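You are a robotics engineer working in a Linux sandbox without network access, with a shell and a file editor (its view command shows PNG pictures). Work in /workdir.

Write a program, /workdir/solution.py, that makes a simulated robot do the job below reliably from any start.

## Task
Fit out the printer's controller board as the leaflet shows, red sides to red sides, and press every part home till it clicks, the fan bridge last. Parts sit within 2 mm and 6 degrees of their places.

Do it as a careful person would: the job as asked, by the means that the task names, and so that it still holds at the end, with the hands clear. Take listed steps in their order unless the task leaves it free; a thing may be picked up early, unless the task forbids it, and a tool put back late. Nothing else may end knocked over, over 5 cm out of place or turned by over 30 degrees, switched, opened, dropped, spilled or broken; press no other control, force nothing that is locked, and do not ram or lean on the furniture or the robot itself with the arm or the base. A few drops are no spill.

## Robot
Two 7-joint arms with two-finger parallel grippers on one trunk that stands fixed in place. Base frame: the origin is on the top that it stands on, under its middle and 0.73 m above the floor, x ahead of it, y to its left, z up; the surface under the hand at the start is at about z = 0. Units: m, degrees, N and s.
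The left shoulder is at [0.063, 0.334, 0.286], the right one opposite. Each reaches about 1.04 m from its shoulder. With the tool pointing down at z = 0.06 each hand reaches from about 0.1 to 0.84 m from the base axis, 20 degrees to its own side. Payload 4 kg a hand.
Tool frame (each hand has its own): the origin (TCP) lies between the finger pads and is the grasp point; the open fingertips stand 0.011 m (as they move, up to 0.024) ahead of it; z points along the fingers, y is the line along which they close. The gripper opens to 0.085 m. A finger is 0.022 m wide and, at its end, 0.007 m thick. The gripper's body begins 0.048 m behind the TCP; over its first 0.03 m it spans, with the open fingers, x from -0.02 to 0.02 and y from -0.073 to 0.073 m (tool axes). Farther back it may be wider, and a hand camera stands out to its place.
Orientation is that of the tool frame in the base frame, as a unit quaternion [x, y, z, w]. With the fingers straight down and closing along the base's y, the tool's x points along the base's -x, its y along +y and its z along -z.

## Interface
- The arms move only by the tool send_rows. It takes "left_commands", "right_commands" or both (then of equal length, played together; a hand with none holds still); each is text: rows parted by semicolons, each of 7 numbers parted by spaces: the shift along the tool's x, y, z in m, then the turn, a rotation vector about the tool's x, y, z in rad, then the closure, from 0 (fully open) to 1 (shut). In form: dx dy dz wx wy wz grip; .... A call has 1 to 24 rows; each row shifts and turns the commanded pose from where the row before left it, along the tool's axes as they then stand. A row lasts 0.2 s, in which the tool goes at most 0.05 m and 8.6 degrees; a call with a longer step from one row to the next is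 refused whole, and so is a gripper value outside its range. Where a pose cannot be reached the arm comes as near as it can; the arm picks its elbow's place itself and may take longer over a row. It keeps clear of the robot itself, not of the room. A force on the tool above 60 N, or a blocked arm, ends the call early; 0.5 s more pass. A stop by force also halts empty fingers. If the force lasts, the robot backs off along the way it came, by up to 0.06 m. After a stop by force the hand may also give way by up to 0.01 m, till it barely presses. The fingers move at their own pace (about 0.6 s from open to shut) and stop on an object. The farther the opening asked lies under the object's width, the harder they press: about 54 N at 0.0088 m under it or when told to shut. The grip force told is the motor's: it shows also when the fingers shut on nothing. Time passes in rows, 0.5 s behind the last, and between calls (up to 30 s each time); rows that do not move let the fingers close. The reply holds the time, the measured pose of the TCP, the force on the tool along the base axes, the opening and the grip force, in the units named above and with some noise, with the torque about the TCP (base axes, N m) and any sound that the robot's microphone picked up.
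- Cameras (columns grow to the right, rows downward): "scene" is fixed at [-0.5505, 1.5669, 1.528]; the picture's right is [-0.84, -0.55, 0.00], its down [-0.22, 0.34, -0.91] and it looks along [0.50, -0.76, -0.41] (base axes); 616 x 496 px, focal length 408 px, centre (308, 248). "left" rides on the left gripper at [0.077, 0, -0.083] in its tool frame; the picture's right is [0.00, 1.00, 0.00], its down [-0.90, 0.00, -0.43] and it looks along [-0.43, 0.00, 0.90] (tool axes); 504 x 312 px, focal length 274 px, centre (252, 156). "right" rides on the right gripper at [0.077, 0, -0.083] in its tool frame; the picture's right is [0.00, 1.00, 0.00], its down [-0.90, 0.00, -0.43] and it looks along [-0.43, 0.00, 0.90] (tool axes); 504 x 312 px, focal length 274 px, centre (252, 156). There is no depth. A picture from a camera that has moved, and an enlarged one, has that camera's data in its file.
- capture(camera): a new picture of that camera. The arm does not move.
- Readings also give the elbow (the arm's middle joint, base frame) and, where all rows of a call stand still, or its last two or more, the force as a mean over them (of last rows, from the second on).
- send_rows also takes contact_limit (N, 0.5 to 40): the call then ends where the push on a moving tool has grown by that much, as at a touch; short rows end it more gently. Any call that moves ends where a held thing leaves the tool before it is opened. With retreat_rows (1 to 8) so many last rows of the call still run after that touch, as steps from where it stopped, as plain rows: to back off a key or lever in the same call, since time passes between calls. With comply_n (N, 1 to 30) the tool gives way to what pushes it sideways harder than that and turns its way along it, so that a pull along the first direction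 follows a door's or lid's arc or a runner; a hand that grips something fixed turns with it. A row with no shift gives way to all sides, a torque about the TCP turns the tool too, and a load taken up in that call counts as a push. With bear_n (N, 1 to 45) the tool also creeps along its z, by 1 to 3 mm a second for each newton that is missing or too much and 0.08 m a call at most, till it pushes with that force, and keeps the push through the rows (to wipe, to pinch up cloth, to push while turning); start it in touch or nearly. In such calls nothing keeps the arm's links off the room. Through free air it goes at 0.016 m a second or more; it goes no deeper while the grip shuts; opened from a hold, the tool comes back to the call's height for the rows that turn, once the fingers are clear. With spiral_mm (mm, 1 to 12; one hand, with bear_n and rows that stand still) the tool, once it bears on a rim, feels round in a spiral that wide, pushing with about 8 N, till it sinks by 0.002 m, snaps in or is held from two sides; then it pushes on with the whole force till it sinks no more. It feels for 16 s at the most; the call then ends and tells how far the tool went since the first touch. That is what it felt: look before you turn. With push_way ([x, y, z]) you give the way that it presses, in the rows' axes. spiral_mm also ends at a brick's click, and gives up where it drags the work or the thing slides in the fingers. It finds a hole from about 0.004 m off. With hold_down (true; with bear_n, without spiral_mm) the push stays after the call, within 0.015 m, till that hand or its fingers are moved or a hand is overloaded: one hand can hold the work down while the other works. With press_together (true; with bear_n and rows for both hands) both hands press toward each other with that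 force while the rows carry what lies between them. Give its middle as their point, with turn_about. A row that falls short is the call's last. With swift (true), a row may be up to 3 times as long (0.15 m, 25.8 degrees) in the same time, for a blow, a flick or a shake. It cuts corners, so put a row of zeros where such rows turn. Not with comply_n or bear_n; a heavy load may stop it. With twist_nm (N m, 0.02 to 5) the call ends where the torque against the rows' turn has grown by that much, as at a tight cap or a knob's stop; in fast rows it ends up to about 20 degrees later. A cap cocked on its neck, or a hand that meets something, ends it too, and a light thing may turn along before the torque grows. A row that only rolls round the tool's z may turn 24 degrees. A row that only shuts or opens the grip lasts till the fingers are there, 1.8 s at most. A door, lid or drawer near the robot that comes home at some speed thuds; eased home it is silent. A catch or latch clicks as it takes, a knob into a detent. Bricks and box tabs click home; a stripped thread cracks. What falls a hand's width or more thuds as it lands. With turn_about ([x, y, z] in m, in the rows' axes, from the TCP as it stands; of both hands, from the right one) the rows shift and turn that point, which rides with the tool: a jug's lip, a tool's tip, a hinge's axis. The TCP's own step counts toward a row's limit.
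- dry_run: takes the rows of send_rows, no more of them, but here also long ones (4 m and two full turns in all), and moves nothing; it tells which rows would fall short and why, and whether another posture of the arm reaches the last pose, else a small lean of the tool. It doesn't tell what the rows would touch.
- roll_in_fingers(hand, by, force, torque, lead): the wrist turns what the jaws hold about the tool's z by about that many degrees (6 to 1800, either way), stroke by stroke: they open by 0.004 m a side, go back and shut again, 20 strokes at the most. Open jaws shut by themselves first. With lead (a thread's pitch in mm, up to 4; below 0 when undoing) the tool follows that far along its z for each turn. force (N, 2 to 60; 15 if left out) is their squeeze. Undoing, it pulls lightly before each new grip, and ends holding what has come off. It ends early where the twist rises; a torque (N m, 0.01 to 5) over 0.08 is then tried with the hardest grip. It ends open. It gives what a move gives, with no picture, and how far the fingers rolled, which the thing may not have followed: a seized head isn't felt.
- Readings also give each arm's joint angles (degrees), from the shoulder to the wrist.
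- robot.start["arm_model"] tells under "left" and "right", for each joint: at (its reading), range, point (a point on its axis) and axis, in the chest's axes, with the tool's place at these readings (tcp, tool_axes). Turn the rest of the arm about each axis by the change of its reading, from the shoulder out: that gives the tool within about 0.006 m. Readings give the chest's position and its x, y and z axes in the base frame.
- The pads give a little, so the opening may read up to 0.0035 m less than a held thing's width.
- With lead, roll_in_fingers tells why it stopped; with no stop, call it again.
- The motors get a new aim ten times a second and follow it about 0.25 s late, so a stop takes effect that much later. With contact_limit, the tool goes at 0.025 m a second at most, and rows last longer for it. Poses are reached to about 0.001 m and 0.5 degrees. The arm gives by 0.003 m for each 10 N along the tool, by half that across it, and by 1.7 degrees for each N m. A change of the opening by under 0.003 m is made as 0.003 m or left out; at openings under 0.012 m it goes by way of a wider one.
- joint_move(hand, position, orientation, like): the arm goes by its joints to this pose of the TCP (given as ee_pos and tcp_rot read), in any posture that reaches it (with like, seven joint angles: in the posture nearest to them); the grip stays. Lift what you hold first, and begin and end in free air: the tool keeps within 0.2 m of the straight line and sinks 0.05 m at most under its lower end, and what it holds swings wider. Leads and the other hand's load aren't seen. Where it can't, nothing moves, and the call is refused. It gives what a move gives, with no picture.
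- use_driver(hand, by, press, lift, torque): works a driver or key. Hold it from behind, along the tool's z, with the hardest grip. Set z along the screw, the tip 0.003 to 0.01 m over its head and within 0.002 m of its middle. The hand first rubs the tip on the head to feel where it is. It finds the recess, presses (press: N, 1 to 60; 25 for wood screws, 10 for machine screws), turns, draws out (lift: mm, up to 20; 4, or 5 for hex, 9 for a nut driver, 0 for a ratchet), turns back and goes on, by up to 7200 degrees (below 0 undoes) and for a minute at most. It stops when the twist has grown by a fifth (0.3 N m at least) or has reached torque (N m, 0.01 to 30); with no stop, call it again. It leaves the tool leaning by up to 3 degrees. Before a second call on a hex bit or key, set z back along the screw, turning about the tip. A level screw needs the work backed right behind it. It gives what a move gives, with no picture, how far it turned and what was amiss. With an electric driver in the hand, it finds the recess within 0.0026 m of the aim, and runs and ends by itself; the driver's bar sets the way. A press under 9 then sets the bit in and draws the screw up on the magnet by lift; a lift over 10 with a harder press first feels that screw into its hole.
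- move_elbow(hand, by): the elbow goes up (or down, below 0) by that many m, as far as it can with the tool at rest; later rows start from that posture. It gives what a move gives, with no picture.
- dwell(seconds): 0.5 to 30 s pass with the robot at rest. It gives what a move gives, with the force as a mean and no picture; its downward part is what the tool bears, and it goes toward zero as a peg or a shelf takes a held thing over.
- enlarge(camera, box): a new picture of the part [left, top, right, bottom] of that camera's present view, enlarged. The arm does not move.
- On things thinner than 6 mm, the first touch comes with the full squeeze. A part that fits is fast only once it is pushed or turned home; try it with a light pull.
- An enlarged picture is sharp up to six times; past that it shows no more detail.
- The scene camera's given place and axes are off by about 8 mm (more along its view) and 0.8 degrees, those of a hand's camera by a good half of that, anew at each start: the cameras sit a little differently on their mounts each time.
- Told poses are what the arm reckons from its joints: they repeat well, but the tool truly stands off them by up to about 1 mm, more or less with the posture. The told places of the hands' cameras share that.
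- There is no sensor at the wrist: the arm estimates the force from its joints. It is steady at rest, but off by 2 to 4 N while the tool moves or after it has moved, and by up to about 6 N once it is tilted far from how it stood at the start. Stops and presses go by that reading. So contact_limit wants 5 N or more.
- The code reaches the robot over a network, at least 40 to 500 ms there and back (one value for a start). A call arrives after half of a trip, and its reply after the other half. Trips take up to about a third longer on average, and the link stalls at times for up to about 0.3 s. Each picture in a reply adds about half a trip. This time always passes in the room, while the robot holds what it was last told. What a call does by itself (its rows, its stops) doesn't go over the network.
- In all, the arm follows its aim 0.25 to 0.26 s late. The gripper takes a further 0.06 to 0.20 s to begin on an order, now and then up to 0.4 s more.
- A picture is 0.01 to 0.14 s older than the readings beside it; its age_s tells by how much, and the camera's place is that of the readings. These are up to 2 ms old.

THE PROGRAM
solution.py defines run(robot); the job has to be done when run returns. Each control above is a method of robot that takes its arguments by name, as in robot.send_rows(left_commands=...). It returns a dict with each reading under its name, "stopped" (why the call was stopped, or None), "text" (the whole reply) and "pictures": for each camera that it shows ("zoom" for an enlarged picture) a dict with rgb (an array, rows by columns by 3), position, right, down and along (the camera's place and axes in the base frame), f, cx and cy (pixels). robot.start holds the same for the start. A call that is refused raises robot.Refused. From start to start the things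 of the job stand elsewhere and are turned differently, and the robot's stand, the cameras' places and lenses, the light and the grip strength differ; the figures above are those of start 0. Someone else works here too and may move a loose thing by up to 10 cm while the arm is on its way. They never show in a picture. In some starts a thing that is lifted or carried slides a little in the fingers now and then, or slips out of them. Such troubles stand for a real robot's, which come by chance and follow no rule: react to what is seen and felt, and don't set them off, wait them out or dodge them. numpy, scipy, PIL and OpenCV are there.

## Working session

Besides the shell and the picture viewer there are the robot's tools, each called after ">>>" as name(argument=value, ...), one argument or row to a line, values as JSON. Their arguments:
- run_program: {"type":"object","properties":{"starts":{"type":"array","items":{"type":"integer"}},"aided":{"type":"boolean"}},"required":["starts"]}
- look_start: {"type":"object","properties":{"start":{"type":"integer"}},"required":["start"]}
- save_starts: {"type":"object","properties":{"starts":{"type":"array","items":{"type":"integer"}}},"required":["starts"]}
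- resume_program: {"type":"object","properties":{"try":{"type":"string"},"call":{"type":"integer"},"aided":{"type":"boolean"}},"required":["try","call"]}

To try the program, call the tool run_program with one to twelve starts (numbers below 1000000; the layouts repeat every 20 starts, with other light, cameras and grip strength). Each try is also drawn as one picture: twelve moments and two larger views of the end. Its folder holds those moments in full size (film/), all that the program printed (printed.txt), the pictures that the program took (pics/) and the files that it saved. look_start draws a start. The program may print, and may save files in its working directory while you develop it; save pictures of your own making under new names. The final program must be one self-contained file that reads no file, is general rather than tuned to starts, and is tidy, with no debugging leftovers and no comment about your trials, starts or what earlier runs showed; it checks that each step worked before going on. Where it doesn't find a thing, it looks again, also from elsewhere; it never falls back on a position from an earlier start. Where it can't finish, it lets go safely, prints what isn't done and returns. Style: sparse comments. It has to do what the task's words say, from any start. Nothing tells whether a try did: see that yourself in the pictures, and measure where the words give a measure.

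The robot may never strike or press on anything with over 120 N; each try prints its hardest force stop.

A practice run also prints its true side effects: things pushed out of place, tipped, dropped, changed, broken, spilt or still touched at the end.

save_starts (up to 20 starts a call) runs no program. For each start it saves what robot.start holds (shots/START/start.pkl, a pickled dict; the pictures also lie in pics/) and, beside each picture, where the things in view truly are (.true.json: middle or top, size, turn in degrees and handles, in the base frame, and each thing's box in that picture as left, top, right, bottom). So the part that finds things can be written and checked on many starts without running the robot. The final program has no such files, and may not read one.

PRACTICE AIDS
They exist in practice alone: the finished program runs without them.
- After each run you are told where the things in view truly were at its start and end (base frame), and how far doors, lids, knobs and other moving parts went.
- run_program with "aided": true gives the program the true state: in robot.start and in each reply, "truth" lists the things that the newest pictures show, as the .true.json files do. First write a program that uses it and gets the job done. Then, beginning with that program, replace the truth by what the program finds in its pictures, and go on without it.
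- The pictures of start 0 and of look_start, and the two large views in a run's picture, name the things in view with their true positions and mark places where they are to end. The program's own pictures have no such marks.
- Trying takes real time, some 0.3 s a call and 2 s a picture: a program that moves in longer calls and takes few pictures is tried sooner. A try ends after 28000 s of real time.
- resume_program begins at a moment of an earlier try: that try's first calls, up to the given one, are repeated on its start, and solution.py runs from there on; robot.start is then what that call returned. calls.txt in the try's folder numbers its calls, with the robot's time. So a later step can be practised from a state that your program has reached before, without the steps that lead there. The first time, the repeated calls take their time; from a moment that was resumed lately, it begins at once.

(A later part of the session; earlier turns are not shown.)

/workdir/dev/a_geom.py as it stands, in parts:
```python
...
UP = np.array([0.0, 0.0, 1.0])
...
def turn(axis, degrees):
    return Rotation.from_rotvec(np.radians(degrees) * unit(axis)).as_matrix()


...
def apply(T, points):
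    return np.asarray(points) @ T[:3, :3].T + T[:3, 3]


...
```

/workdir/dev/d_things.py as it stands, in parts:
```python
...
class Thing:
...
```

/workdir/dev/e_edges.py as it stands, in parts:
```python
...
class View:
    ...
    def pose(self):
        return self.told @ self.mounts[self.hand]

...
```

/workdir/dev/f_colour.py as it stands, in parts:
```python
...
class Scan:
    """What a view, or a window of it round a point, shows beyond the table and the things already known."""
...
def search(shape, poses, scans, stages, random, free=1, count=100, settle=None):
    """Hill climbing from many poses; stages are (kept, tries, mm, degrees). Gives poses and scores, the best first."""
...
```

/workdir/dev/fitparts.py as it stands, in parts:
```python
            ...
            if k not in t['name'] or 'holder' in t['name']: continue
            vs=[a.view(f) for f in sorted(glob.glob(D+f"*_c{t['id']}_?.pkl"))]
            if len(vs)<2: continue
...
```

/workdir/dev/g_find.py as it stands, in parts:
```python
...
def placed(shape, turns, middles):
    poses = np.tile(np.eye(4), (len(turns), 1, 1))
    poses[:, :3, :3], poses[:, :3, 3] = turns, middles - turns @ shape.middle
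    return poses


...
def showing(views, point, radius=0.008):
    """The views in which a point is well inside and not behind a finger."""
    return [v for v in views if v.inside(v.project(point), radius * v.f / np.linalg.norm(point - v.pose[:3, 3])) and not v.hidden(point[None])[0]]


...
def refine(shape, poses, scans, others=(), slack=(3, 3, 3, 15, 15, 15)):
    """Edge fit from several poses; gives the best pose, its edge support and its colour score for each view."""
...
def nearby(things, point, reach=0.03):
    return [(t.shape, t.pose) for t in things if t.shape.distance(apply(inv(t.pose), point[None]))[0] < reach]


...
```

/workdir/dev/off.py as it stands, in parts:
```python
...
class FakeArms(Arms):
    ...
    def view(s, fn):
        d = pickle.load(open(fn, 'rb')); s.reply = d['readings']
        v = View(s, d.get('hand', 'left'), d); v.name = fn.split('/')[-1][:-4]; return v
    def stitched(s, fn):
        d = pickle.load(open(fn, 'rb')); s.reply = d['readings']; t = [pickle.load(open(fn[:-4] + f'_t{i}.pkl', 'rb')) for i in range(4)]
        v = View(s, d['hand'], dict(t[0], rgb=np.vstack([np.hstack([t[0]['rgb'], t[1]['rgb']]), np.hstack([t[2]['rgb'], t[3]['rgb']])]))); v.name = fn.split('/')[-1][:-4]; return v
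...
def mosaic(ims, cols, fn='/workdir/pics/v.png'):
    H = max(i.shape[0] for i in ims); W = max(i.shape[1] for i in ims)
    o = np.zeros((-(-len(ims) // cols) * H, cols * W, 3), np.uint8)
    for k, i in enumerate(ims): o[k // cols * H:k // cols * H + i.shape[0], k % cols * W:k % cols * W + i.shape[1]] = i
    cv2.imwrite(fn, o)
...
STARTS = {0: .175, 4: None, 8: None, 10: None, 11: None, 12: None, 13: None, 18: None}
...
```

```bash
cd /workdir && cat dev/off.py dev/testfind.py; cat dev/tmp_collect.py
```

```text
import pickle, glob, sys, os, time
def debug(*a): print(*a)
for _f in sorted(glob.glob('/workdir/dev/[a-z]_*.py')):
    exec(compile(open(_f).read(), _f, 'exec'))
np.set_printoptions(precision=3, suppress=True, linewidth=170)
class FakeArms(Arms):
    def __init__(s, D=None, mount=None):
        s.gain = {h: white_balance(pickle.load(open(D + h + '_s0.pkl', 'rb'))['rgb']) if D else np.ones(3) for h in HANDS}
        s.mount = mount or {h: np.eye(4) for h in HANDS}; s.things = []; s.load = {h: None for h in HANDS}; s.random = np.random.default_rng(0)
    def view(s, fn):
        d = pickle.load(open(fn, 'rb')); s.reply = d['readings']
        v = View(s, d.get('hand', 'left'), d); v.name = fn.split('/')[-1][:-4]; return v
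    def stitched(s, fn):
        d = pickle.load(open(fn, 'rb')); s.reply = d['readings']; t = [pickle.load(open(fn[:-4] + f'_t{i}.pkl', 'rb')) for i in range(4)]
        v = View(s, d['hand'], dict(t[0], rgb=np.vstack([np.hstack([t[0]['rgb'], t[1]['rgb']]), np.hstack([t[2]['rgb'], t[3]['rgb']])]))); v.name = fn.split('/')[-1][:-4]; return v
def draw(v, shape, T, sc=1, im=None, col=(255, 255, 0), cam=None):
    im = cv2.resize(v.rgb[:, :, ::-1], None, fx=sc, fy=sc, interpolation=cv2.INTER_CUBIC) if im is None else im
    cam = v.pose if cam is None else cam
    if not hasattr(shape, 'points'): shape = Shape([('white', *np.c_[l, h].ravel() / MM, 0) for l, h in zip(shape.lo, shape.hi)], 2)
    idx = shape.outline(apply(inv(T), cam[:3, 3]))
    for u in (v.project(apply(T, shape.points[idx]), cam) + .5) * sc - .5:
        if 0 <= u[0] < im.shape[1] - 1 and 0 <= u[1] < im.shape[0] - 1: im[int(round(u[1])), int(round(u[0]))] = col
    return im
def label(im, t):
    im = np.ascontiguousarray(im); cv2.putText(im, t, (3, 12), 0, .42, (0, 255, 255), 1); return im
def mosaic(ims, cols, fn='/workdir/pics/v.png'):
    H = max(i.shape[0] for i in ims); W = max(i.shape[1] for i in ims)
    o = np.zeros((-(-len(ims) // cols) * H, cols * W, 3), np.uint8)
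    for k, i in enumerate(ims): o[k // cols * H:k // cols * H + i.shape[0], k % cols * W:k % cols * W + i.shape[1]] = i
    cv2.imwrite(fn, o)
def tri(obs):
    A = np.zeros((3, 3)); b = np.zeros(3)
    for v, uv in obs:
        o, d = v.pose[:3, 3], unit(v.rays(uv)); M = np.eye(3) - np.outer(d, d); A += M; b += M @ o
    return np.linalg.solve(A, b)
def bundle(make, par, scenes, reaches, fixed=(), blank=(), spacing=1., free_mount=False, prior=1., dof=np.ones(6)):
    """scenes: dict(T, views). Fits the parameters of a model over many scenes."""
    keys = [k for k in par if k not in fixed]; p0 = dict(par); par = dict(par); K = len(keys)
    for sc in scenes:
        st = []
        for v in sc['views']:
            v.stance = next((i for i, S in enumerate(st) if np.abs(S - v.told).max() < 0.001), len(st)); st += [v.told] * (v.stance == len(st))
        sc['spread'] = np.r_[np.maximum(dof, 1e-4) * [30, 30, 30, 90, 90, 90], np.array([4, 4, 4, .6, .6, .6] * 2) * (1 if free_mount else 1e-3), [.4, .4, .4, .08, .08, .08] * len(st)].reshape(-1, 6) * np.repeat([MM, np.pi / 180], 3)
        sc.setdefault('state', np.zeros_like(sc['spread']))
    for reach in np.array(reaches) * MM:
        sh = Shape(make(par), spacing, blank)
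        def pts(boxes):
            t = np.array([b[1:] for b in boxes], float) * MM; lo, hi, c = t[:, 0:6:2], t[:, 1:6:2], t[:, 6]
            o = sh.owner; X = sh.points; dlo, dhi = X - sh.lo[o], sh.hi[o] - X; fr = dlo / (dlo + dhi)
            cs = np.where(sh.chamfer > 0, c / np.maximum(sh.chamfer, 1e-9), 1)[o][:, None]
            return np.where(np.abs(sh.tangents) > .5, lo[o] + fr * (hi[o] - lo[o]), np.where(dlo < dhi, lo[o] + dlo * cs, hi[o] - dhi * cs))
        D = np.stack([(pts(make({**par, k: par[k] + .01})) - sh.points) / .01 for k in keys], 2) if K else np.zeros((len(sh.points), 3, 0))
        HP = np.eye(K) / prior ** 2; gP = np.array([par[k] - p0[k] for k in keys]) / prior ** 2; allr = []
        for sc in scenes:
            n = sc['spread'].size; H = np.zeros((K + n, K + n)); g = np.zeros(K + n); S = sc['T']; st = sc['state']
            H[K:, K:] = np.diag(sc['spread'].ravel() ** -2); g[K:] = (st / sc['spread'] ** 2).ravel(); good = seen = 1e-9
            for v in sc['views']:
                bl = [0, 1 + HANDS.index(v.hand), 3 + v.stance]; v.cam = cam = v.pose @ twist(st[bl[1]] + st[bl[2]])
                idx, pl, w, px = find_edges(v, cam, sh, S, reach, sc.get('others', ()))
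                rel = inv(cam) @ S; L = sh.points[idx]; P = apply(rel, L); N = pl @ rel[:3, :3]; r = (P * pl).sum(1); own = -np.c_[pl, np.cross(P, pl)]
                J = np.c_[np.einsum('ni,nik->nk', N, D[idx]), N, np.cross(L, N), own, own]; allr.append(r[w > .5])
                good += w @ np.exp(-.5 * (r / (.15 * MM + .5 * px)) ** 2); seen += len(idx)
                w = w / (1 + (r / (.4 * reach + .4 * px)) ** 2) / (.3 * MM + 1.5 * px + .5 * reach) ** 2
                col = np.r_[np.arange(K), K + (6 * np.array(bl)[:, None] + np.arange(6)).ravel()]
                H[np.ix_(col, col)] += J.T @ (J * w[:, None]); g[col] += J.T @ (w * r)
            Hi = np.linalg.inv(H[K:, K:]); sc['lin'] = Hi, H[K:, :K], g[K:]; sc['support'] = good / seen
            HP += H[:K, :K] - H[:K, K:] @ Hi @ H[K:, :K]; gP += g[:K] - H[:K, K:] @ Hi @ g[K:]
        d = -np.linalg.solve(HP, gP) if K else np.zeros(0)
        for k, x in zip(keys, d): par[k] += float(x)
        for sc in scenes:
            Hi, B, g = sc['lin']; x = (-Hi @ (g + B @ d)).reshape(-1, 6)
            sc['T'] = sc['T'] @ twist(x[0]); sc['state'][1:] += x[1:]
    print('median', np.median(np.abs(np.concatenate(allr))) / MM, 'support', np.mean([sc['support'] for sc in scenes]))
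    return par
def ortho(v, T, z, x0, x1, y0, y1, s=16, axes=(0, 1, 2), grid=5, gamma=.7):
    gx, gy = np.meshgrid(x0 + (np.arange(int((x1 - x0) * s)) + .5) / s, y1 - (np.arange(int((y1 - y0) * s)) + .5) / s)
    P = np.zeros(gx.shape + (3,)); P[..., axes[0]] = gx; P[..., axes[1]] = gy; P[..., axes[2]] = z
    uv = v.project(apply(T, P * MM), getattr(v, 'cam', None)).astype(np.float32)
    im = cv2.remap((255 * (v.rgb[:, :, ::-1] / 255.) ** gamma).astype(np.uint8), uv[..., 0], uv[..., 1], cv2.INTER_CUBIC)
    for x in range(int(np.ceil(x0)), int(x1) + 1):
        u = int(round((x - x0) * s))
        if x % grid == 0:
            im[::4, min(u, im.shape[1] - 1)] = (0, 255, 255); cv2.putText(im, str(x), (u + 2, 12), 0, .4, (0, 255, 255), 1)
        elif s > 5: im[:5, min(u, im.shape[1] - 1)] = (0, 255, 255)
    for y in range(int(np.ceil(y0)), int(y1) + 1):
        u = int(round((y1 - y) * s))
        if y % grid == 0:
            im[min(u, im.shape[0] - 1), ::4] = (0, 255, 255); cv2.putText(im, str(y), (6, u - 2), 0, .4, (0, 255, 255), 1)
        elif s > 5: im[min(u, im.shape[0] - 1), :5] = (0, 255, 255)
    return im
STARTS = {0: .175, 4: None, 8: None, 10: None, 11: None, 12: None, 13: None, 18: None}
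for _s in STARTS:
    STARTS[_s] = float([l for l in open(f'/workdir/runs/009_start{_s}/printed.txt') if l.startswith('yb')][0].split()[1])
exec(open('/workdir/dev/off.py').read())
_,CAL=pickle.load(open('/workdir/dev/board.pkl','rb'))
VERB='-v' in sys.argv
def debug(*a):
    if VERB: print('   ',*a)
def short(n): return n.replace(' motor','').replace('grey ','').replace('green terminal ','').replace('memory ','').replace('fan ','')
ims=[]
for s in [int(x) for x in sys.argv[1:] if x[0]!='-'] or STARTS:
    D=f'/workdir/runs/009_start{s}/'; a=FakeArms(D); rng=np.random.default_rng(0); t0=time.time()
    TR=pickle.load(open(D+'truth.pkl','rb'))
    board=find_board(a.view(D+'first.pkl'),rng)
    whole=[a.stitched(f) for f in sorted(glob.glob(D+'*_s?.pkl'))]
    sup=calibrate(board,[a.view(f) for f in sorted(glob.glob(D+'*_b?_z.pkl'))]+whole,rng)
    print(s,'board',board.pose[:3,3]*1000,np.degrees(untwist(board.pose)[5]).round(2),round(sup,2),[(untwist(inv(CAL[s][1][h])@a.mount[h])*1000).round(1) for h in HANDS],round(time.time()-t0,1))
    things=[board,Thing('body',BODY,np.eye(4))]
    scans=[Scan(v,things) for v in whole]
    lf=find_leaflet(scans,board); things.append(lf)
    for sc in scans: sc.add(lf.shape,lf.pose)
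    t=[t for t in TR if t['name']=='controller leaflet']
    print('  leaflet',lf.pose[:3,3]*1000,(np.array(t[0]['centre'])-[.0965,0,0])*1000 if t else None,np.degrees(np.arctan2(-lf.pose[0,1],lf.pose[1,1])).round(1))
    things+=find_holders(scans,board,rng); t1=time.time()
    b=find_bridge(scans,board); t2=time.time()
    if b:
        things.append(b)
        for sc in scans: sc.add(b.shape,b.pose)
    parts=find_parts(scans,board,things,rng)
    print('  time',round(t1-t0,1),round(t2-t1,1),round(time.time()-t2,1))
    left=things[3:]+parts
    for t in TR:
        if 'leaflet' in t['name']: continue
        p=min(left,key=lambda p:np.linalg.norm(p.middle-t['centre'])); d=np.linalg.norm(p.middle-t['centre'])*1000
        tilt=np.degrees(np.arccos(p.pose[2,2])); ok=p.name in short(t['name']) and d<3 and abs(tilt-t['tilt'])<8
        if 'holder' in t['name']: ok=ok and p.shape is HOLDERS['fuse' in t['name']] and abs(np.degrees(untwist(p.pose)[5])-t['yaw'])<3
        if not ok: print('  BAD',t['name'],t['centre'],t['tilt'],'->',p.name,round(d,1),round(tilt))
        if d<15: left.remove(p)
    for p in left: print('  EXTRA',p.name,p.middle)
    for v in whole[:1]:
        im=None
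        for t in things[:1]+things[2:]+parts: im=draw(v,t.shape,t.pose,1,im)
        ims.append(label(im,str(s)))
mosaic(ims[:4],2)
import pickle, time
PICTURE, FOCAL = np.array([504., 312.]), 273.9
def debug(*a): print(*a)
class View:
    def __init__(s, arms, hand, pic):
        s.pic = dict(pic); s.pic['hand'] = hand; s.pic['readings'] = {k: v for k, v in arms.reply.items() if k != 'pictures'}
    def save(s, n):
        pickle.dump(s.pic, open(n + '.pkl', 'wb')); return s.pic
class Thing:
    def __init__(s, shape, T): s.shape, s.pose = shape, T
def run(robot):
    a = Arms(robot)
    a.things.append(Thing(Shape([('white', 0, 300, -1200, 1200, 0, 283, 0)], blank=('white',)), pose((0.385, 0, 0), turn((0, 1, 0), 20))))
    for h in HANDS:
        T = a.tool(h); a.line(h, pose((T[0, 3], T[1, 3], 0.37), T[:3, :3]))
    def go(h, T):
        try: a.travel(h, T)
        except Trouble as e: print(e); return False
        a.call('dwell', seconds=0.6); return True
    truth = {}
    NAMES = ('driver', 'fuse', 'relay', 'plug', 'stick', 'bridge', 'controller')
    def tiles(h, n):
        p = a.picture(h).save(n)
        for t in a.reply['truth']:
            if any(k in t['name'] for k in NAMES):
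                key = (t['name'], *t['centre']); t = truth.setdefault(key, dict(t, id=len(truth)))
                u = apply(inv(a.tool(h) @ CAMERA), t['centre']); u = u[:2] / u[2] * FOCAL
                if (abs(u) < PICTURE / 2 - 5).all() and 'leaflet' not in t['name'] and 'holder' not in t['name']:
                    a.picture(h, t['centre'], .16 if 'bridge' in t['name'] else .05).save(f"{n}_p{t['id']}")
        for i, (u, v) in enumerate(((0, 0), (252, 0), (0, 156), (252, 156))):
            View(a, h, a.call('enlarge', camera=h, box=[u, v, u + 252, v + 156])['pictures']['zoom']).save(f'{n}_t{i}')
        return p
    a.park('left')
    go('right', view_pose((.24, .1, 0), .5, roll=0))
    p = a.picture('right').save('first')
    hsv = cv2.cvtColor(p['rgb'], cv2.COLOR_RGB2HSV)
    vv, uu = np.nonzero((hsv[..., 0] > 6) & (hsv[..., 0] < 20) & (hsv[..., 1] > 110) & (hsv[..., 2] > 110))
    d = p['along'] + ((uu - 252) / p['f'])[:, None] * p['right'] + ((vv - 156) / p['f'])[:, None] * p['down']
    P = p['position'] + d * ((0.012 - p['position'][2]) / d[:, 2])[:, None]
    P = P[(abs(P[:, 0] - .26) < .065) & (P[:, 1] > -.15) & (P[:, 1] < .4)]
    yb = min((-.025, .075, .175, .225, .275), key=lambda y: -((abs(P[:, 1] - y) < .1).sum()))
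    print('yb', yb)
    B = np.array([.26, yb, .012])
    for h in ('right', 'left'):
        s = SIDE[h]
        for i, (x, dy, roll) in enumerate(((.25, .2 * s, 0), (.22, .12 * s, 180))):
            if go(h, view_pose((x, yb + dy, 0), .48, roll=roll)): tiles(h, f'{h}_s{i}')
        n = 0
        for az, lean, roll, d in [(90 * s, 35, -90 * s, .24), (0, 25, 180, .24), (-90 * s, 35, 90 * s, .24), (180, 25, 0, .26), (-45 * s, 30, 30 * s, .24), (-135 * s, 35, -30 * s, .24)]:
            for dd in (0, .08, .16):
                T = view_pose(B, d + dd, az, lean, roll)
                if a.choices(h, T, other=False):
                    if go(h, T):
                        a.picture(h).save(f'{h}_b{n}'); a.picture(h, B, .14).save(f'{h}_b{n}_z')
                        for j, dy in enumerate((.04, -.04)): a.picture(h, B + [0, dy, 0], .085).save(f'{h}_b{n}_{j}')
                        n += 1
                    break
        print(h, n, a.reply['time_s'])
        if 1:
            for w in (.03,):
                a.set_opening(h, w); a.picture(h, apply(a.tool(h), (0, 0, .005)), .05).save(f'{h}_fing')
            a.set_opening(h, .085)
        a.park(h)
    pickle.dump(list(truth.values()), open('truth.pkl', 'wb'))
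    todo = sorted([t for t in truth.values() if 'leaflet' not in t['name']], key=lambda t: t['centre'][1])
    for t in todo:
        big = t['size'][0] > .05; n = 0; used = []
        h = 'right' if t['centre'][1] < .2 else 'left'
        for k in range(2):
            best = []
            for az in range(0, 360, 45):
                if any(abs((az - u + 180) % 360 - 180) < 89 for u in used): continue
                for roll in range(0, 360, 90):
                    for d in (.22, .3):
                        T = view_pose(t['centre'], d + .05 * big, az, 30, roll); c = a.choices(h, T)
                        if c: best.append((c[0][0] + 20 * d, az, T)); break
            if not best: continue
            _, az, T = min(best, key=lambda b: b[0]); used.append(az)
            if go(h, T): a.picture(h, t['centre'], .17 if big else .045).save(f"{h}_c{t['id']}_{k}")
```

```bash
cd /workdir; ls runs; ls runs/009_start0 | head -150 | tr '\n' ' '; python3 - <<'E'
import pickle
for t in pickle.load(open('/workdir/runs/009_start0/truth.pkl','rb')): print(t)
E
```

```text
002_start1
003_start0
004_start0
005_start0
006_start0
007_start1
007_start16
008_start1
008_start16
009_start0
009_start10
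009_start11
009_start12
009_start13
009_start18
009_start4
009_start8
calls.txt film film.png first.pkl left_b0.pkl left_b0_0.pkl left_b0_1.pkl left_b0_z.pkl left_b1.pkl left_b1_0.pkl left_b1_1.pkl left_b1_z.pkl left_b2.pkl left_b2_0.pkl left_b2_1.pkl left_b2_z.pkl left_b3.pkl left_b3_0.pkl left_b3_1.pkl left_b3_z.pkl left_b4.pkl left_b4_0.pkl left_b4_1.pkl left_b4_z.pkl left_c0_0.pkl left_c0_1.pkl left_c12_0.pkl left_c12_1.pkl left_c1_0.pkl left_c1_1.pkl left_c2_0.pkl left_c2_1.pkl left_c7_0.pkl left_c7_1.pkl left_c9_0.pkl left_c9_1.pkl left_fing.pkl left_s0.pkl left_s0_p0.pkl left_s0_p1.pkl left_s0_p12.pkl left_s0_p2.pkl left_s0_p3.pkl left_s0_p4.pkl left_s0_p5.pkl left_s0_p6.pkl left_s0_p7.pkl left_s0_p8.pkl left_s0_t0.pkl left_s0_t1.pkl left_s0_t2.pkl left_s0_t3.pkl left_s1.pkl left_s1_p0.pkl left_s1_p1.pkl left_s1_p12.pkl left_s1_p2.pkl left_s1_p3.pkl left_s1_p4.pkl left_s1_p5.pkl left_s1_p6.pkl left_s1_p7.pkl left_s1_p8.pkl left_s1_t0.pkl left_s1_t1.pkl left_s1_t2.pkl left_s1_t3.pkl pics printed.txt right_b0.pkl right_b0_0.pkl right_b0_1.pkl right_b0_z.pkl right_b1.pkl right_b1_0.pkl right_b1_1.pkl right_b1_z.pkl right_b2.pkl right_b2_0.pkl right_b2_1.pkl right_b2_z.pkl right_b3.pkl right_b3_0.pkl right_b3_1.pkl right_b3_z.pkl right_c10_0.pkl right_c10_1.pkl right_c3_0.pkl right_c3_1.pkl right_c4_0.pkl right_c4_1.pkl right_c5_0.pkl right_c5_1.pkl right_c6_0.pkl right_c6_1.pkl right_c8_0.pkl right_c8_1.pkl right_fing.pkl right_s0.pkl right_s0_p1.pkl right_s0_p2.pkl right_s0_p3.pkl right_s0_p4.pkl right_s0_p5.pkl right_s0_p6.pkl right_s0_p7.pkl right_s0_p8.pkl right_s0_t0.pkl right_s0_t1.pkl right_s0_t2.pkl right_s0_t3.pkl right_s1.pkl right_s1_p0.pkl right_s1_p1.pkl right_s1_p12.pkl right_s1_p2.pkl right_s1_p3.pkl right_s1_p4.pkl right_s1_p5.pkl right_s1_p6.pkl right_s1_p7.pkl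 right_s1_p8.pkl right_s1_t0.pkl right_s1_t1.pkl right_s1_t2.pkl right_s1_t3.pkl solution.py truth.pkl {'name': 'blue motor driver', 'centre': [0.276, 0.426, 0.012], 'size': [0.015, 0.02, 0.022], 'yaw': -137.0, 'tilt': 100, 'foot_top_z': [0.002, 0.022], 'id': 0}
{'name': 'blue motor driver', 'centre': [0.319, 0.285, 0.007], 'size': [0.015, 0.02, 0.022], 'yaw': -169.0, 'tilt': 103, 'foot_top_z': [-0.003, 0.017], 'id': 1}
{'name': 'blue motor driver', 'centre': [0.067, 0.215, 0.007], 'size': [0.015, 0.02, 0.022], 'yaw': -86.0, 'tilt': 103, 'foot_top_z': [-0.003, 0.017], 'id': 2}
{'name': 'red fuse', 'centre': [0.329, 0.118, 0.01], 'size': [0.019, 0.005, 0.019], 'yaw': 119.0, 'tilt': 180, 'foot_top_z': [0.0, 0.019], 'id': 3}
{'name': 'blue fuse', 'centre': [0.177, 0.174, 0.002], 'size': [0.019, 0.005, 0.019], 'yaw': -72.0, 'tilt': 87, 'foot_top_z': [-0.001, 0.005], 'id': 4}
{'name': 'grey relay', 'centre': [0.308, 0.061, 0.008], 'size': [0.022, 0.016, 0.03], 'yaw': -91.0, 'tilt': 90, 'foot_top_z': [0.0, 0.016], 'id': 5}
{'name': 'green terminal plug', 'centre': [0.125, 0.074, 0.007], 'size': [0.021, 0.014, 0.022], 'yaw': 154.0, 'tilt': 90, 'foot_top_z': [0.0, 0.014], 'id': 6}
{'name': 'memory stick', 'centre': [0.344, 0.379, 0.028], 'size': [0.016, 0.008, 0.037], 'yaw': -92.0, 'tilt': 0, 'foot_top_z': [0.009, 0.046], 'id': 7}
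{'name': 'fan bridge', 'centre': [0.384, 0.122, 0.022], 'size': [0.149, 0.042, 0.043], 'yaw': -88.0, 'tilt': 0, 'foot_top_z': [0.0, 0.043], 'id': 8}
{'name': 'driver holder', 'centre': [0.289, 0.38, 0.008], 'size': [0.092, 0.15, 0.016], 'yaw': -92.0, 'tilt': 0, 'foot_top_z': [0.0, 0.016], 'id': 9}
{'name': 'fuse holder', 'centre': [0.285, -0.015, 0.008], 'size': [0.092, 0.15, 0.016], 'yaw': -90.0, 'tilt': 0, 'foot_top_z': [0.0, 0.016], 'id': 10}
{'name': 'controller leaflet', 'centre': [0.529, 0.175, 0.133], 'size': [0.42, 0.193, 0.265], 'yaw': -90.0, 'tilt': 0, 'foot_top_z': [0.0, 0.265], 'id': 11}
{'name': 'gold motor driver', 'centre': [0.072, 0.421, 0.007], 'size': [0.015, 0.02, 0.022], 'yaw': -169.0, 'tilt': 103, 'foot_top_z': [-0.003, 0.017], 'id': 12}
```

View /workdir/start0/pics/000_scene.png

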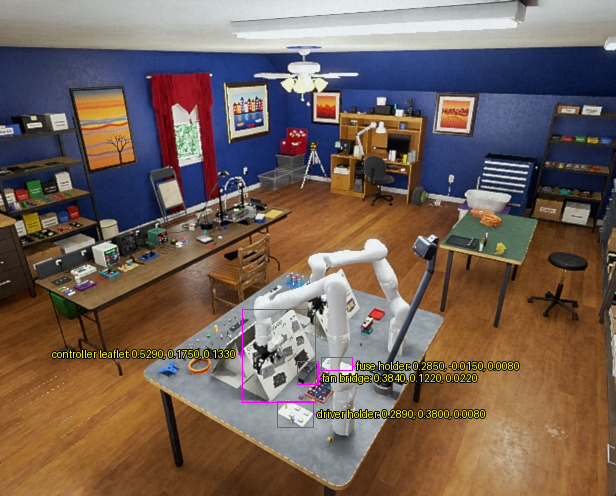

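```bash
cd /workdir/dev && cat > /tmp/a.py <<'E'
exec(open('/workdir/dev/off.py').read())
D='/workdir/runs/009_start0/'; a=FakeArms(D)
ims=[a.stitched(f).rgb[:,:,::-1] for f in sorted(glob.glob(D+'*_s?.pkl'))]
mosaic(ims,2)
E
python3 /tmp/a.py
```

```text
(no output)
```

View /workdir/pics/v.png

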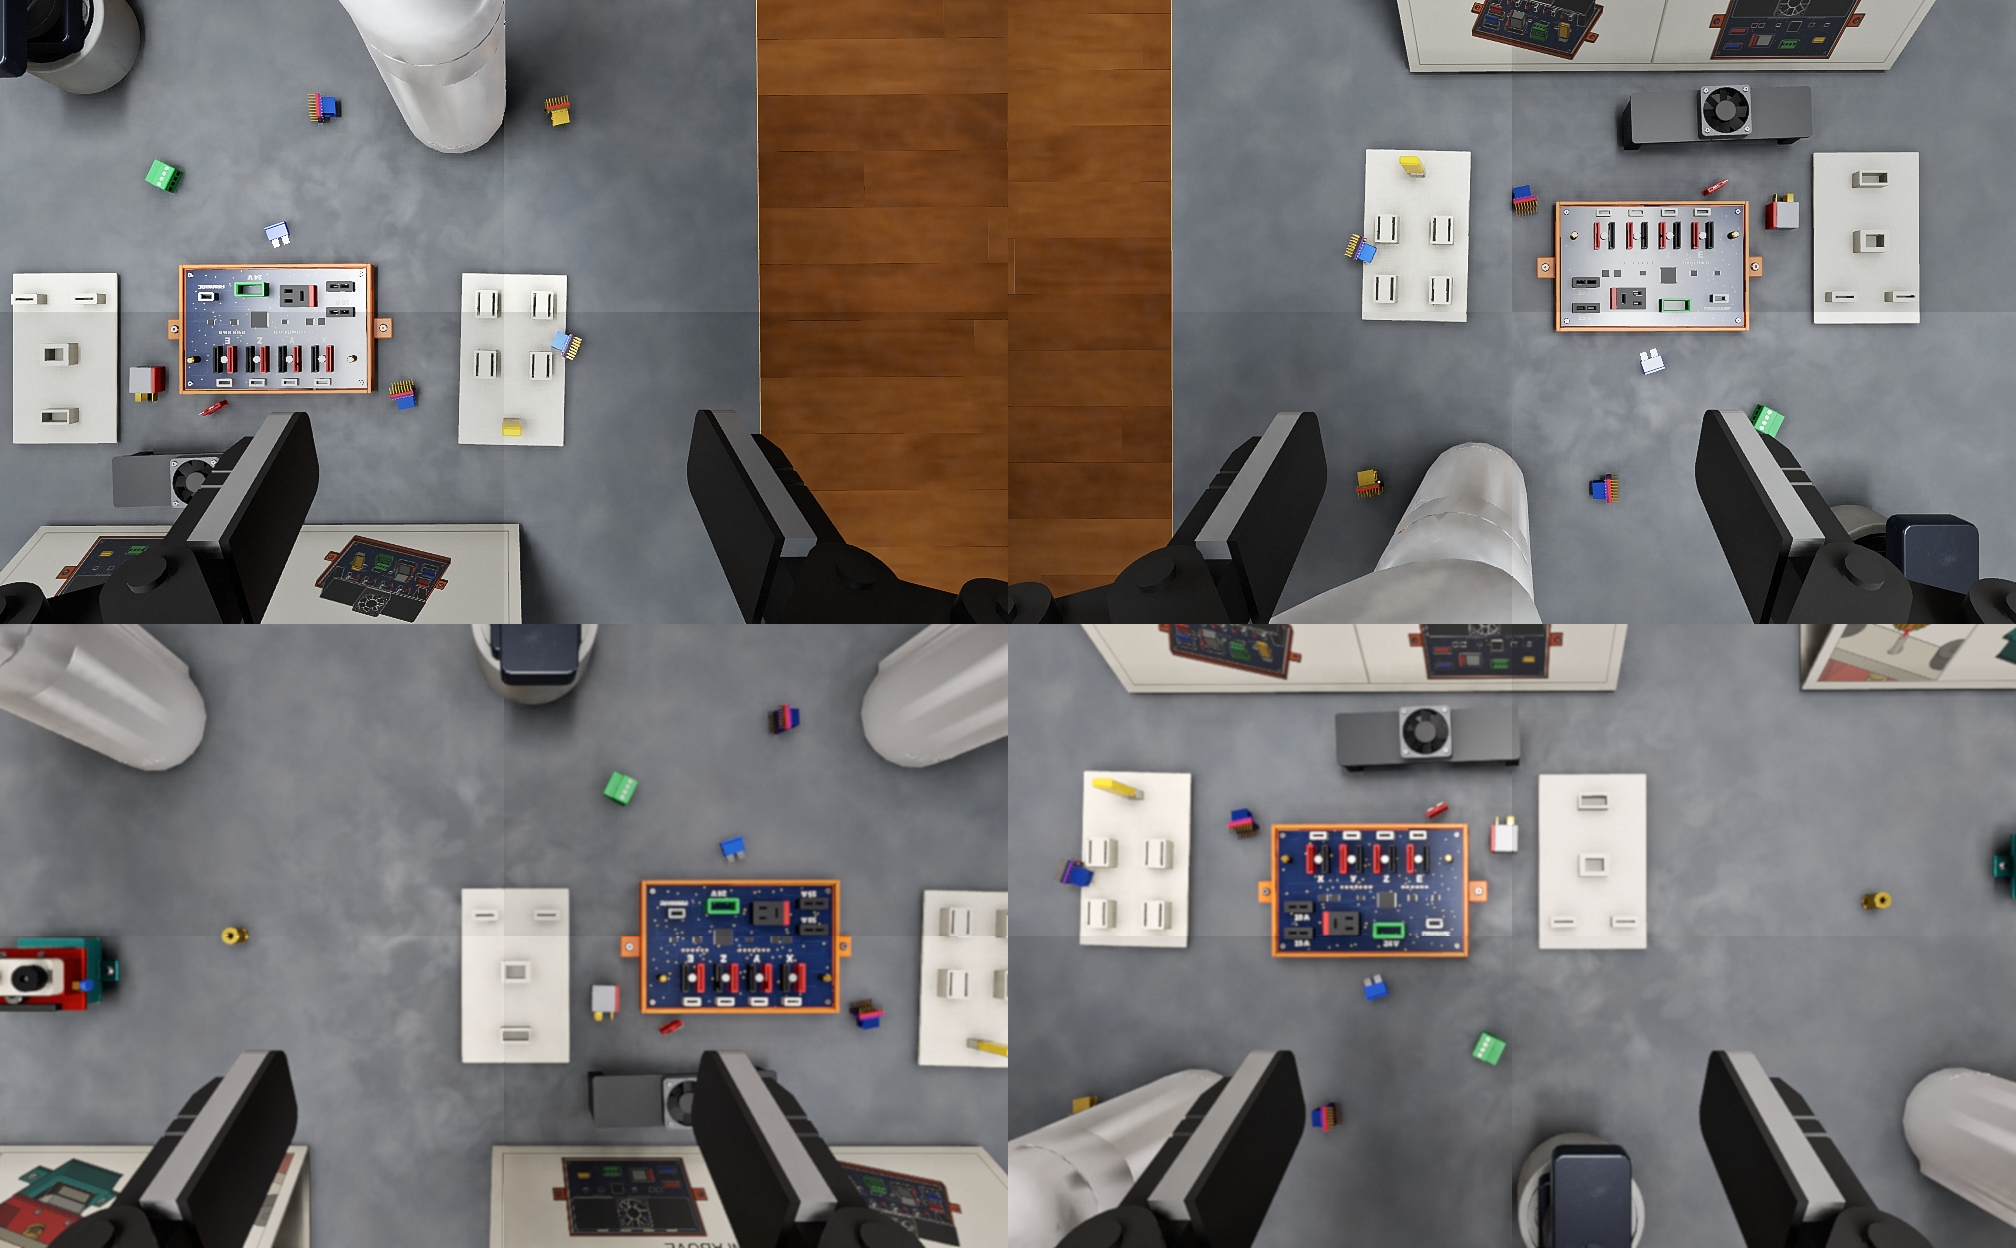

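```bash
cd /workdir/dev && python3 testfind.py 0 4 -v
```

```text
    board [0.26  0.174 0.   ] 2854.8164939050594
0 board [260.3   174.724   0.078] -90.03 0.75 [array([ 0.1,  0.3, -0.2,  0.7, -0.2,  0.1]), array([ 0.1, -0.1, -0.2, -0.1, -0.3,  0.1])] 3.3
  leaflet [436.3   174.724   0.078] [432.5 175.  133. ] -0.0
    holder 16504.21845071917 [np.float64(0.47), np.float64(0.51), np.float64(0.56), np.float64(0.67)]
    holder 13337.134297766492 [np.float64(0.45), np.float64(0.65), np.float64(0.46), np.float64(0.49)]
    fan [0.384 0.121 0.043] 1.0951875 4 0.650524074036647
    fan [0.284 0.185 0.043] 0.34159616 4 0.28148284971370696
    fan [0.284 0.159 0.043] 0.31095174 4 0.21840401548646046
    spot [0.124 0.071 0.012] 3.67 4 plug 0.68 218
    spot [0.324 0.287 0.012] 3.03 4 blue driver 0.43 47
    spot [0.348 0.383 0.012] 2.9 4 stick 0.81 125
    spot [0.066 0.221 0.012] 2.88 4 blue fuse 0.36 46
    spot [0.274 0.423 0.012] 2.53 3 blue driver 0.57 88
    spot [0.304 0.071 0.012] 2.46 4 red fuse 0.43 63
    spot [0.328 0.119 0.012] 2.44 4 red fuse 0.64 61
    spot [0.174 0.171 0.012] 2.01 4 blue fuse 0.75 83
    spot [0.072 0.213 0.012] 1.53 4 red fuse 0.45 -11
    spot [0.32  0.055 0.012] 1.46 4 stick 0.31 -23
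    spot [0.078 0.423 0.012] 1.43 3 stick 0.36 85
    spot [0.062 0.211 0.012] 1.39 4 blue driver 0.43 7
    spot [0.32  0.065 0.012] 0.75 4 stick 0.31 -24
    spot [0.226 0.159 0.012] 0.44 4 blue fuse 0.89 -6
    spot [ 0.282 -0.021  0.012] 0.4 4 stick 0.13 -29
    spot [ 0.444 -0.225  0.012] 0.4 1 relay 0.53 13
    spot [0.248 0.253 0.012] 0.4 4 red fuse 0.66 -1
    spot [0.228 0.253 0.012] 0.38 4 red fuse 0.65 -6
    spot [0.238 0.253 0.012] 0.37 4 red fuse 0.57 3
    spot [0.218 0.253 0.012] 0.37 4 red fuse 0.28 0
    spot [0.258 0.253 0.012] 0.36 4 red fuse 0.67 1
    spot [0.282 0.095 0.012] 0.36 4 red fuse 0.0 0
    spot [0.272 0.253 0.012] 0.35 4 red fuse 0.56 2
    spot [ 0.28  -0.001  0.012] 0.34 4 stick 0.43 -88
  time 6.9 3.1 17.3
  BAD grey relay [0.308, 0.061, 0.008] 90 -> red fuse 11.4 11
  BAD memory stick [0.344, 0.379, 0.028] 0 -> stick 4.8 5
  BAD gold motor driver [0.072, 0.421, 0.007] 103 -> stick 12.6 162
  EXTRA relay [ 0.45  -0.22   0.015]
  EXTRA blue fuse [0.062 0.222 0.01 ]
    board [0.257 0.068 0.   ] 4256.14760328621
4 board [259.769  74.637   0.322] -89.99 0.78 [array([ 0.2,  0.2, -0.5,  0.3, -0.4,  0.2]), array([-0. ,  0.2, -0.4,  0.5, -0. ,  0.2])] 3.4
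  leaflet [423.769  76.637   0.322] [421.5  78.  133. ] -0.0
    holder 20537.350343114427 [np.float64(0.45), np.float64(0.49), np.float64(0.56), np.float64(0.68)]
    holder 20129.224550742103 [np.float64(0.5), np.float64(0.69), np.float64(0.53), np.float64(0.55)]
    fan [0.368 0.059 0.043] 1.1572787 2 0.6952399834254218
    fan [0.284 0.085 0.043] 0.2972395 4 0.26993325826203285
    fan [0.284 0.033 0.043] 0.2524309 4 0.2215413758095311
    spot [0.028 0.137 0.012] 3.47 4 blue driver 0.46 91
    spot [ 0.316 -0.019  0.012] 3.33 4 blue fuse 0.75 125
    spot [0.124 0.171 0.012] 2.82 3 plug 0.7 225
    spot [0.344 0.245 0.012] 2.8 4 stick 0.79 113
    spot [0.068 0.261 0.012] 2.79 4 blue fuse 0.42 28
    spot [0.318 0.373 0.012] 2.43 2 blue driver 0.45 104
    spot [ 0.288 -0.015  0.012] 2.42 4 red fuse 0.71 53
    spot [0.074 0.253 0.012] 1.47 4 red fuse 0.47 4
    spot [0.138 0.035 0.012] 1.39 4 relay 0.63 185
    spot [0.078 0.263 0.012] 0.92 4 red fuse 0.45 8
    spot [0.15  0.397 0.012] 0.86 2 stick 0.51 71
    spot [0.15  0.059 0.012] 0.84 4 stick 0.24 -8
    spot [ 0.28  -0.103  0.012] 0.63 4 stick 0.18 -31
    spot [0.226 0.059 0.012] 0.61 4 blue fuse 0.69 -8
    spot [ 0.334 -0.103  0.012] 0.59 4 gold driver 0.46 -95
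    spot [ 0.28  -0.123  0.012] 0.51 4 stick 0.24 -31
    spot [ 0.232 -0.131  0.012] 0.47 4 stick 0.52 -57
    spot [0.25  0.153 0.012] 0.45 4 red fuse 0.9 -1
    spot [0.074 0.243 0.012] 0.42 3 blue driver 0.26 -59
    spot [0.26  0.153 0.012] 0.42 4 red fuse 0.87 0
    spot [0.27  0.153 0.012] 0.41 4 red fuse 0.68 -1
    spot [0.21  0.153 0.012] 0.4 4 red fuse 0.95 0
    spot [ 0.336 -0.125  0.012] 0.4 4 stick 0.26 -63
    spot [0.152 0.373 0.012] 0.4 2 stick 0.53 -14
  time 6.7 2.6 17.3
  BAD blue motor driver [0.072, 0.259, 0.007] 103 -> blue fuse 7.0 100
  BAD blue motor driver [0.024, 0.144, 0.007] 103 -> blue driver 3.1 103
  BAD red fuse [0.288, -0.012, 0.009] 146 -> red fuse 2.7 155
  BAD blue fuse [0.317, -0.017, 0.002] 87 -> blue fuse 1.7 71
  BAD grey relay [0.147, 0.044, 0.008] 90 -> relay 6.7 7
  BAD gold motor driver [0.149, 0.39, 0.007] 103 -> stick 3.8 56
  EXTRA red fuse [0.076 0.26  0.013]
```

```bash
cd /workdir/dev && cat fitparts.py | head -60; cat > gt.py <<'E'
exec(open('/workdir/dev/off.py').read())
_,CAL=pickle.load(open('/workdir/dev/board.pkl','rb'))
def short(n): return n.replace(' motor','').replace('grey ','').replace('green terminal ','').replace('memory ','').replace('fan ','')
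def debug(*a): pass
GT={}; ims=[]
for s in STARTS:
    D=f'/workdir/runs/009_start{s}/'; a=FakeArms(D,CAL[s][1]); rng=np.random.default_rng(0)
    TR=pickle.load(open(D+'truth.pkl','rb')); board=Thing('board',BOARD,CAL[s][0]); things=[board]
    for t in TR:
        if 'holder' in t['name']: things.append(Thing('holder',HOLDERS['fuse' in t['name']],pose(np.array(t['centre'])*[1,1,0],turn(UP,t['yaw']))))
    for t in TR:
        n=short(t['name'])
        if n not in KEY_COLOURS: continue
        c=np.array(t['centre']); sh=SHAPES[n]
        views=[a.view(f) for f in sorted(glob.glob(D+f"*_c{t['id']}_?.pkl"))+sorted(glob.glob(D+f"*_p{t['id']}.pkl"))]
        views=showing(views,c)
        scans=[Scan(v,things,c) for v in views]
        R=Rotation.random(12000,random_state=2).as_matrix(); R=R[np.abs(np.degrees(np.arccos(R[:,2,2]))-t['tilt'])<6]
        if t['tilt']<10 or t['tilt']>170: R=np.array([turn(UP,y)@turn((1,0,0),t['tilt']) for y in range(0,360,5)])
        P,sc=search(sh,placed(sh,R,c),scans,[(30,12,.7,5),(12,20,.5,3),(6,24,.4,2)],rng)
        T,sup,col=refine(sh,P[:6],scans,nearby(things,c))
        GT[s,t['id']]=(n,T); m=apply(T,sh.middle)
        print(s,t['id'],n,len(views),round(sup,2),round(col),((m-c)*1000).round(1),t['tilt'],round(np.degrees(np.arccos(T[2,2]))),flush=True)
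pickle.dump(GT,open('gt.pkl','wb'))
E
python3 gt.py
```

```text
exec(open('/workdir/dev/off.py').read())
_,CAL=pickle.load(open('/workdir/dev/board.pkl','rb'))
def ns(p): return type('q',(),p)
def driver(p,sink='blue',pcb='purple'):
    q=ns(p)
    B=[(pcb,-q.px,q.px,-q.py,q.py,q.z1,q.z2,0)]
    for s,c in ((-1,'red'),(1,'black')):
        B+=[(c,s*6.35-q.hw,s*6.35+q.hw,-q.hl,q.hl,q.z0,q.z1,0)]
        B+=[('gold',s*6.35-.32,s*6.35+.32,(k-3.5)*2.54-.32,(k-3.5)*2.54+.32,0,q.z0,0) for k in range(8)]
    B+=[(sink,-q.sx,q.sx,q.sy0,q.sy1,q.z2,q.z3,0)]
    for k in range(4):
        c=(k-1.5)/1.5*(q.sx-q.fw); B+=[(sink,c-q.fw,c+q.fw,q.sy0,q.sy1,q.z3,q.z4,0)]
    return B
def relay(p):
    q=ns(p)
    return [('grey',q.xm,q.x1,-q.y,q.y,q.z0,q.z1,q.c),('red',q.x0,q.xm,-q.y,q.y,q.z0,q.z1,q.c),('gold',q.bx-q.t,q.bx+q.t,-q.bw,q.bw,0,q.z0,0)]+[('gold',q.cx-q.cw,q.cx+q.cw,s*q.cy-q.t,s*q.cy+q.t,0,q.z0,0) for s in (-1,1)]
def fuse(p,c='red'):
    q=ns(p)
    return [(c,-q.x,q.x,-q.y,q.y,q.z0,q.z1,q.c),(c,-q.cx,q.cx,-q.cy,q.cy,q.z1,q.z2,q.cc)]+[('metal',s*q.bx-q.bw,s*q.bx+q.bw,-q.t,q.t,0,q.z0,0) for s in (-1,1)]
def plug(p):
    q=ns(p)
    return [('green',-q.x,q.x,-q.y,q.y,q.z0,q.z1,q.c),('green',-q.nx,q.nx,q.ny0,q.ny1,0,q.z0,0)]
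def stick(p):
    q=ns(p)
    return [('gold',-q.x,q.x,-q.y,q.y,q.z0,q.z1,q.c),('metal',-q.nx,q.nx,-q.ny,q.ny,0,q.z0,0)]
M={'driver':(driver,dict(px=7.6,py=10.15,z0=6,z1=8.5,z2=10.1,z3=12.1,z4=22,hw=1.25,hl=10.15,sx=4.8,sy0=-6,sy1=8,fw=.57)),
 'relay':(relay,dict(x0=-11,xm=-8,x1=11,y=8,z0=8,z1=30,c=.8,bx=-6.5,bw=3.15,t=.4,cx=5,cw=2.4,cy=4.3)),
 'fuse':(fuse,dict(x=9,y=2,z0=6.5,z1=16.5,z2=18.8,cx=9.5,cy=2.5,bx=4.6,bw=2.6,t=.4,c=.3,cc=.5)),
 'plug':(plug,dict(x=10.5,y=7,z0=9,z1=22,c=.6,nx=10,ny0=-3.5,ny1=3.5)),
 'stick':(stick,dict(x=8,y=3.75,z0=7,z1=37,c=1.6,nx=4.2,ny=1.3))}
def boxes(name,p):
    k=[k for k in M if k in name][0]
    if 'gold' in name: return driver(p,'gold','green')
    if name=='blue fuse': return fuse(p,'blue')
    return M[k][0](p)
if __name__=='__main__':
    k=sys.argv[1]; make,par=M[k]; scenes=[]; rng=np.random.default_rng(0)
    for s in STARTS:
        D=f'/workdir/runs/009_start{s}/'; a=FakeArms(D,CAL[s][1])
        TR=pickle.load(open(D+'truth.pkl','rb'))
        hold=[ns(dict(shape=Shape([('white',-46,46,-75,75,0,5,0)]),pose=pose(np.array(t['centre'])*[1,1,0],turn(UP,t['yaw'])))) for t in TR if 'holder' in t['name']]
        for t in TR:
            if k not in t['name'] or 'holder' in t['name']: continue
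            vs=[a.view(f) for f in sorted(glob.glob(D+f"*_c{t['id']}_?.pkl"))]
            if len(vs)<2: continue
            sh=Shape(boxes(t['name'],par),.7); t0=time.time()
            P=np.tile(np.eye(4),(1500,1,1)); P[:,:3,:3]=Rotation.random(1500,random_state=1).as_matrix(); P[:,:3,3]=t['centre']-P[:,:3,:3]@sh.middle
            
            P,sc=search(sh,P,[Scan(v,hold) for v in vs],[(60,16,2,12),(30,24,1.6,8),(15,30,1,5),(8,30,.6,3),(4,40,.4,2)],rng)
            if k=='stick': P=pose(np.array(t['centre'])-sh.middle,turn(UP,t['yaw']))[None]
            T,sup=max([fit_edges(sh,T,vs,[2,1.6,1.2,1,.8,.6,.5,.4,.3]) for T in P[:4]],key=lambda r:r[1])
            print(s,t['name'],t['tilt'],round(np.degrees(np.arccos(T[2,2]))),((apply(T,sh.middle)-t['centre'])*1000).round(1),sc[0].round(),round(sup,2),round(angle(T,P[0]),1),round(time.time()-t0,2))
            scenes.append(dict(T=T,views=vs,s=s,name=t['name'],ok=abs(np.degrees(np.arccos(T[2,2]))-t['tilt'])<6 and sup>.6))
    par=bundle(make,par,[s for s in scenes if s['ok']],[1.2,1,1,1,.7,.7,.7,.5,.5,.4,.3,.3,.25,.25],spacing=.7,fixed=sys.argv[2:])
    print({k:round(float(x),2) for k,x in par.items()})
    sh=Shape(make(par),.35); pickle.dump((par,[(s['s'],s['name'],s['T'],{v.name:getattr(v,'cam',v.pose) for v in s['views']}) for s in scenes]),open(f'/workdir/dev/{k}.pkl','wb'))
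    mosaic([label(draw(v,sh,s['T'],cam=getattr(v,'cam',None))[16:296,112:392],f"{s['s']} {v.name}") for s in scenes for v in s['views']][:28],7)
0 0 blue driver 5 0.75 107 [-0.2 -0.  -0.1] 100 99
0 1 blue driver 6 0.78 118 [ 0.1 -0.2  0.2] 103 103
0 2 blue driver 6 0.8 115 [ 0.1 -0.4 -0. ] 103 103
0 3 red fuse 6 0.81 59 [ 0.5  0.3 -0.8] 180 180
0 4 blue fuse 6 0.87 93 [ 0.1 -0.5  0.4] 87 87
0 5 relay 6 0.82 159 [-0.3 -0.4 -0.3] 90 90
0 6 plug 6 0.82 213 [ 0.1  0.1 -0.1] 90 90
0 7 stick 6 0.94 130 [-0.1 -0.5 -0.3] 0 0
0 12 gold driver 5 0.67 97 [-0.1 -0.1 -0.4] 103 103
4 0 blue driver 6 0.81 69 [0.5 0.1 0.5] 103 103
4 1 blue driver 6 0.75 113 [ 0.3 -0.1  0.3] 103 103
4 2 blue driver 4 0.82 120 [-0.8 -0.9  0.3] 103 103
4 3 red fuse 6 0.74 50 [0.  0.2 0.4] 146 146
4 4 blue fuse 6 0.86 120 [ 0.2 -0.1  0.1] 87 87
4 5 relay 6 0.81 144 [-0.4  0.3 -0.4] 90 90
4 6 plug 5 0.84 226 [ 0.2 -1.2 -0.3] 90 90
4 7 stick 6 0.88 120 [-0.7  0.  -0.5] 0 0
4 12 gold driver 4 0.82 98 [-0.9 -0.5 -0. ] 103 103
8 0 blue driver 6 0.78 85 [0.4 0.2 0.4] 103 103
8 1 blue driver 6 0.81 72 [ 0.1 -0.5  0.2] 127 127
8 2 gold driver 4 0.84 96 [ 0.2 -0.5  0.5] 103 103
8 3 red fuse 6 0.83 108 [-0.1  0.1  0.5] 87 88
8 4 blue fuse 5 0.87 122 [ 0.2  0.4 -0.1] 87 86
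8 5 relay 5 0.82 173 [ 1.   0.4 -0.2] 90 90
8 6 plug 6 0.81 184 [ 0.6  0.  -0.3] 90 90
8 7 stick 6 0.78 111 [ 0.7 -0.5  0.1] 0 0
8 12 blue driver 5 0.8 50 [ 0.6 -0.4  0. ] 180 180
10 0 blue driver 5 0.77 102 [ 0.4  0.8 -0.7] 81 81
10 1 blue driver 6 0.73 54 [ 0.1 -0.3 -0.4] 103 103
10 2 blue driver 6 0.8 115 [ 0.7  0.4 -0. ] 103 103
10 3 gold driver 6 0.81 76 [ 0.1 -0.3  0.4] 103 103
10 4 red fuse 5 0.84 120 [-0.  -0.4  0.3] 87 87
10 5 blue fuse 6 0.77 54 [-0.2 -0.1 -0.8] 180 180
10 6 relay 5 0.81 43 [ 0.3  0.2 -0.2] 90 90
10 7 plug 5 0.82 194 [ 0.1  0.3 -0.1] 90 91
10 8 stick 6 0.9 124 [-0.4 -0.6 -0.7] 0 0
11 0 blue driver 6 0.76 39 [-0.4 -0.6 -0.6] 180 180
11 1 blue driver 6 0.81 59 [-0.7  0.  -0.4] 180 180
11 2 blue driver 6 0.77 104 [-0.4  0.3 -0.7] 103 103
11 3 gold driver 6 0.81 77 [ 0.1 -0.9 -0.1] 103 103
11 4 red fuse 6 0.87 111 [-0.2 -0.3 -0.6] 87 85
11 5 blue fuse 5 0.88 107 [-0.2 -0.2  0.4] 87 87
11 6 relay 6 0.83 196 [ 0.2 -0.3 -0.1] 90 90
11 7 plug 6 0.85 218 [ 0.2 -0.9 -0.5] 90 91
11 8 stick 5 0.76 105 [ 1.1 -0.  -1. ] 0 1
12 0 blue driver 5 0.82 96 [0.1 0.3 0.1] 103 103
12 1 blue driver 4 0.82 118 [0.4 0.4 0.3] 103 103
12 2 blue driver 6 0.81 72 [-0.5  0.1 -0.1] 103 104
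12 3 gold driver 6 0.78 67 [-0.2  0.  -0.1] 171 171
12 4 red fuse 6 0.88 113 [ 0.3  0.3 -0.1] 87 87
12 5 blue fuse 5 0.88 102 [-0.6 -0.   0.2] 87 87
12 6 relay 6 0.86 59 [-0.5  0.1 -0.7] 90 90
12 7 plug 6 0.9 207 [ 0.7 -0.3 -0.6] 90 90
12 8 stick 4 0.96 130 [ 0.2  0.7 -0.5] 0 0
13 0 blue driver 6 0.67 94 [0.4 0.4 0.5] 103 103
13 1 blue driver 5 0.81 124 [-0.3 -0.3  0.5] 103 103
13 2 blue driver 6 0.77 -36 [ 0.5 -0.1 -0.1] 0 0
13 3 gold driver 5 0.81 79 [-0.3 -0.2 -0.2] 103 104
13 4 red fuse 4 0.88 118 [ 0.7  0.2 -0.2] 87 86
13 5 blue fuse 6 0.81 118 [0.5 0.4 0.2] 87 87
13 6 relay 6 0.8 82 [-0.3  0.2 -0.5] 90 90
13 7 plug 6 0.85 219 [-0.5 -0.1 -0.3] 90 91
13 8 stick 6 0.94 123 [ 0.4  0.4 -0.4] 0 0
18 0 blue driver 6 0.84 47 [-0.4  0.6 -0.6] 171 171
18 1 blue driver 4 0.8 115 [-0.2 -0.1  0.3] 103 103
18 2 gold driver 5 0.81 99 [-0.1  0.7 -0.3] 103 103
18 3 red fuse 5 0.88 115 [-0.1  0.4 -0.2] 87 87
18 4 blue fuse 6 0.88 52 [-0.4  0.8 -0.9] 87 87
18 5 relay 6 0.86 230 [-0.2  1.1 -0.5] 90 90
18 6 plug 4 0.87 218 [-0.3  0.9 -0.7] 90 90
18 7 stick 5 0.88 131 [-0.3  1.1 -0.8] 0 0
18 11 blue driver 5 0.81 94 [0.3 0.3 0.4] 103 103
```

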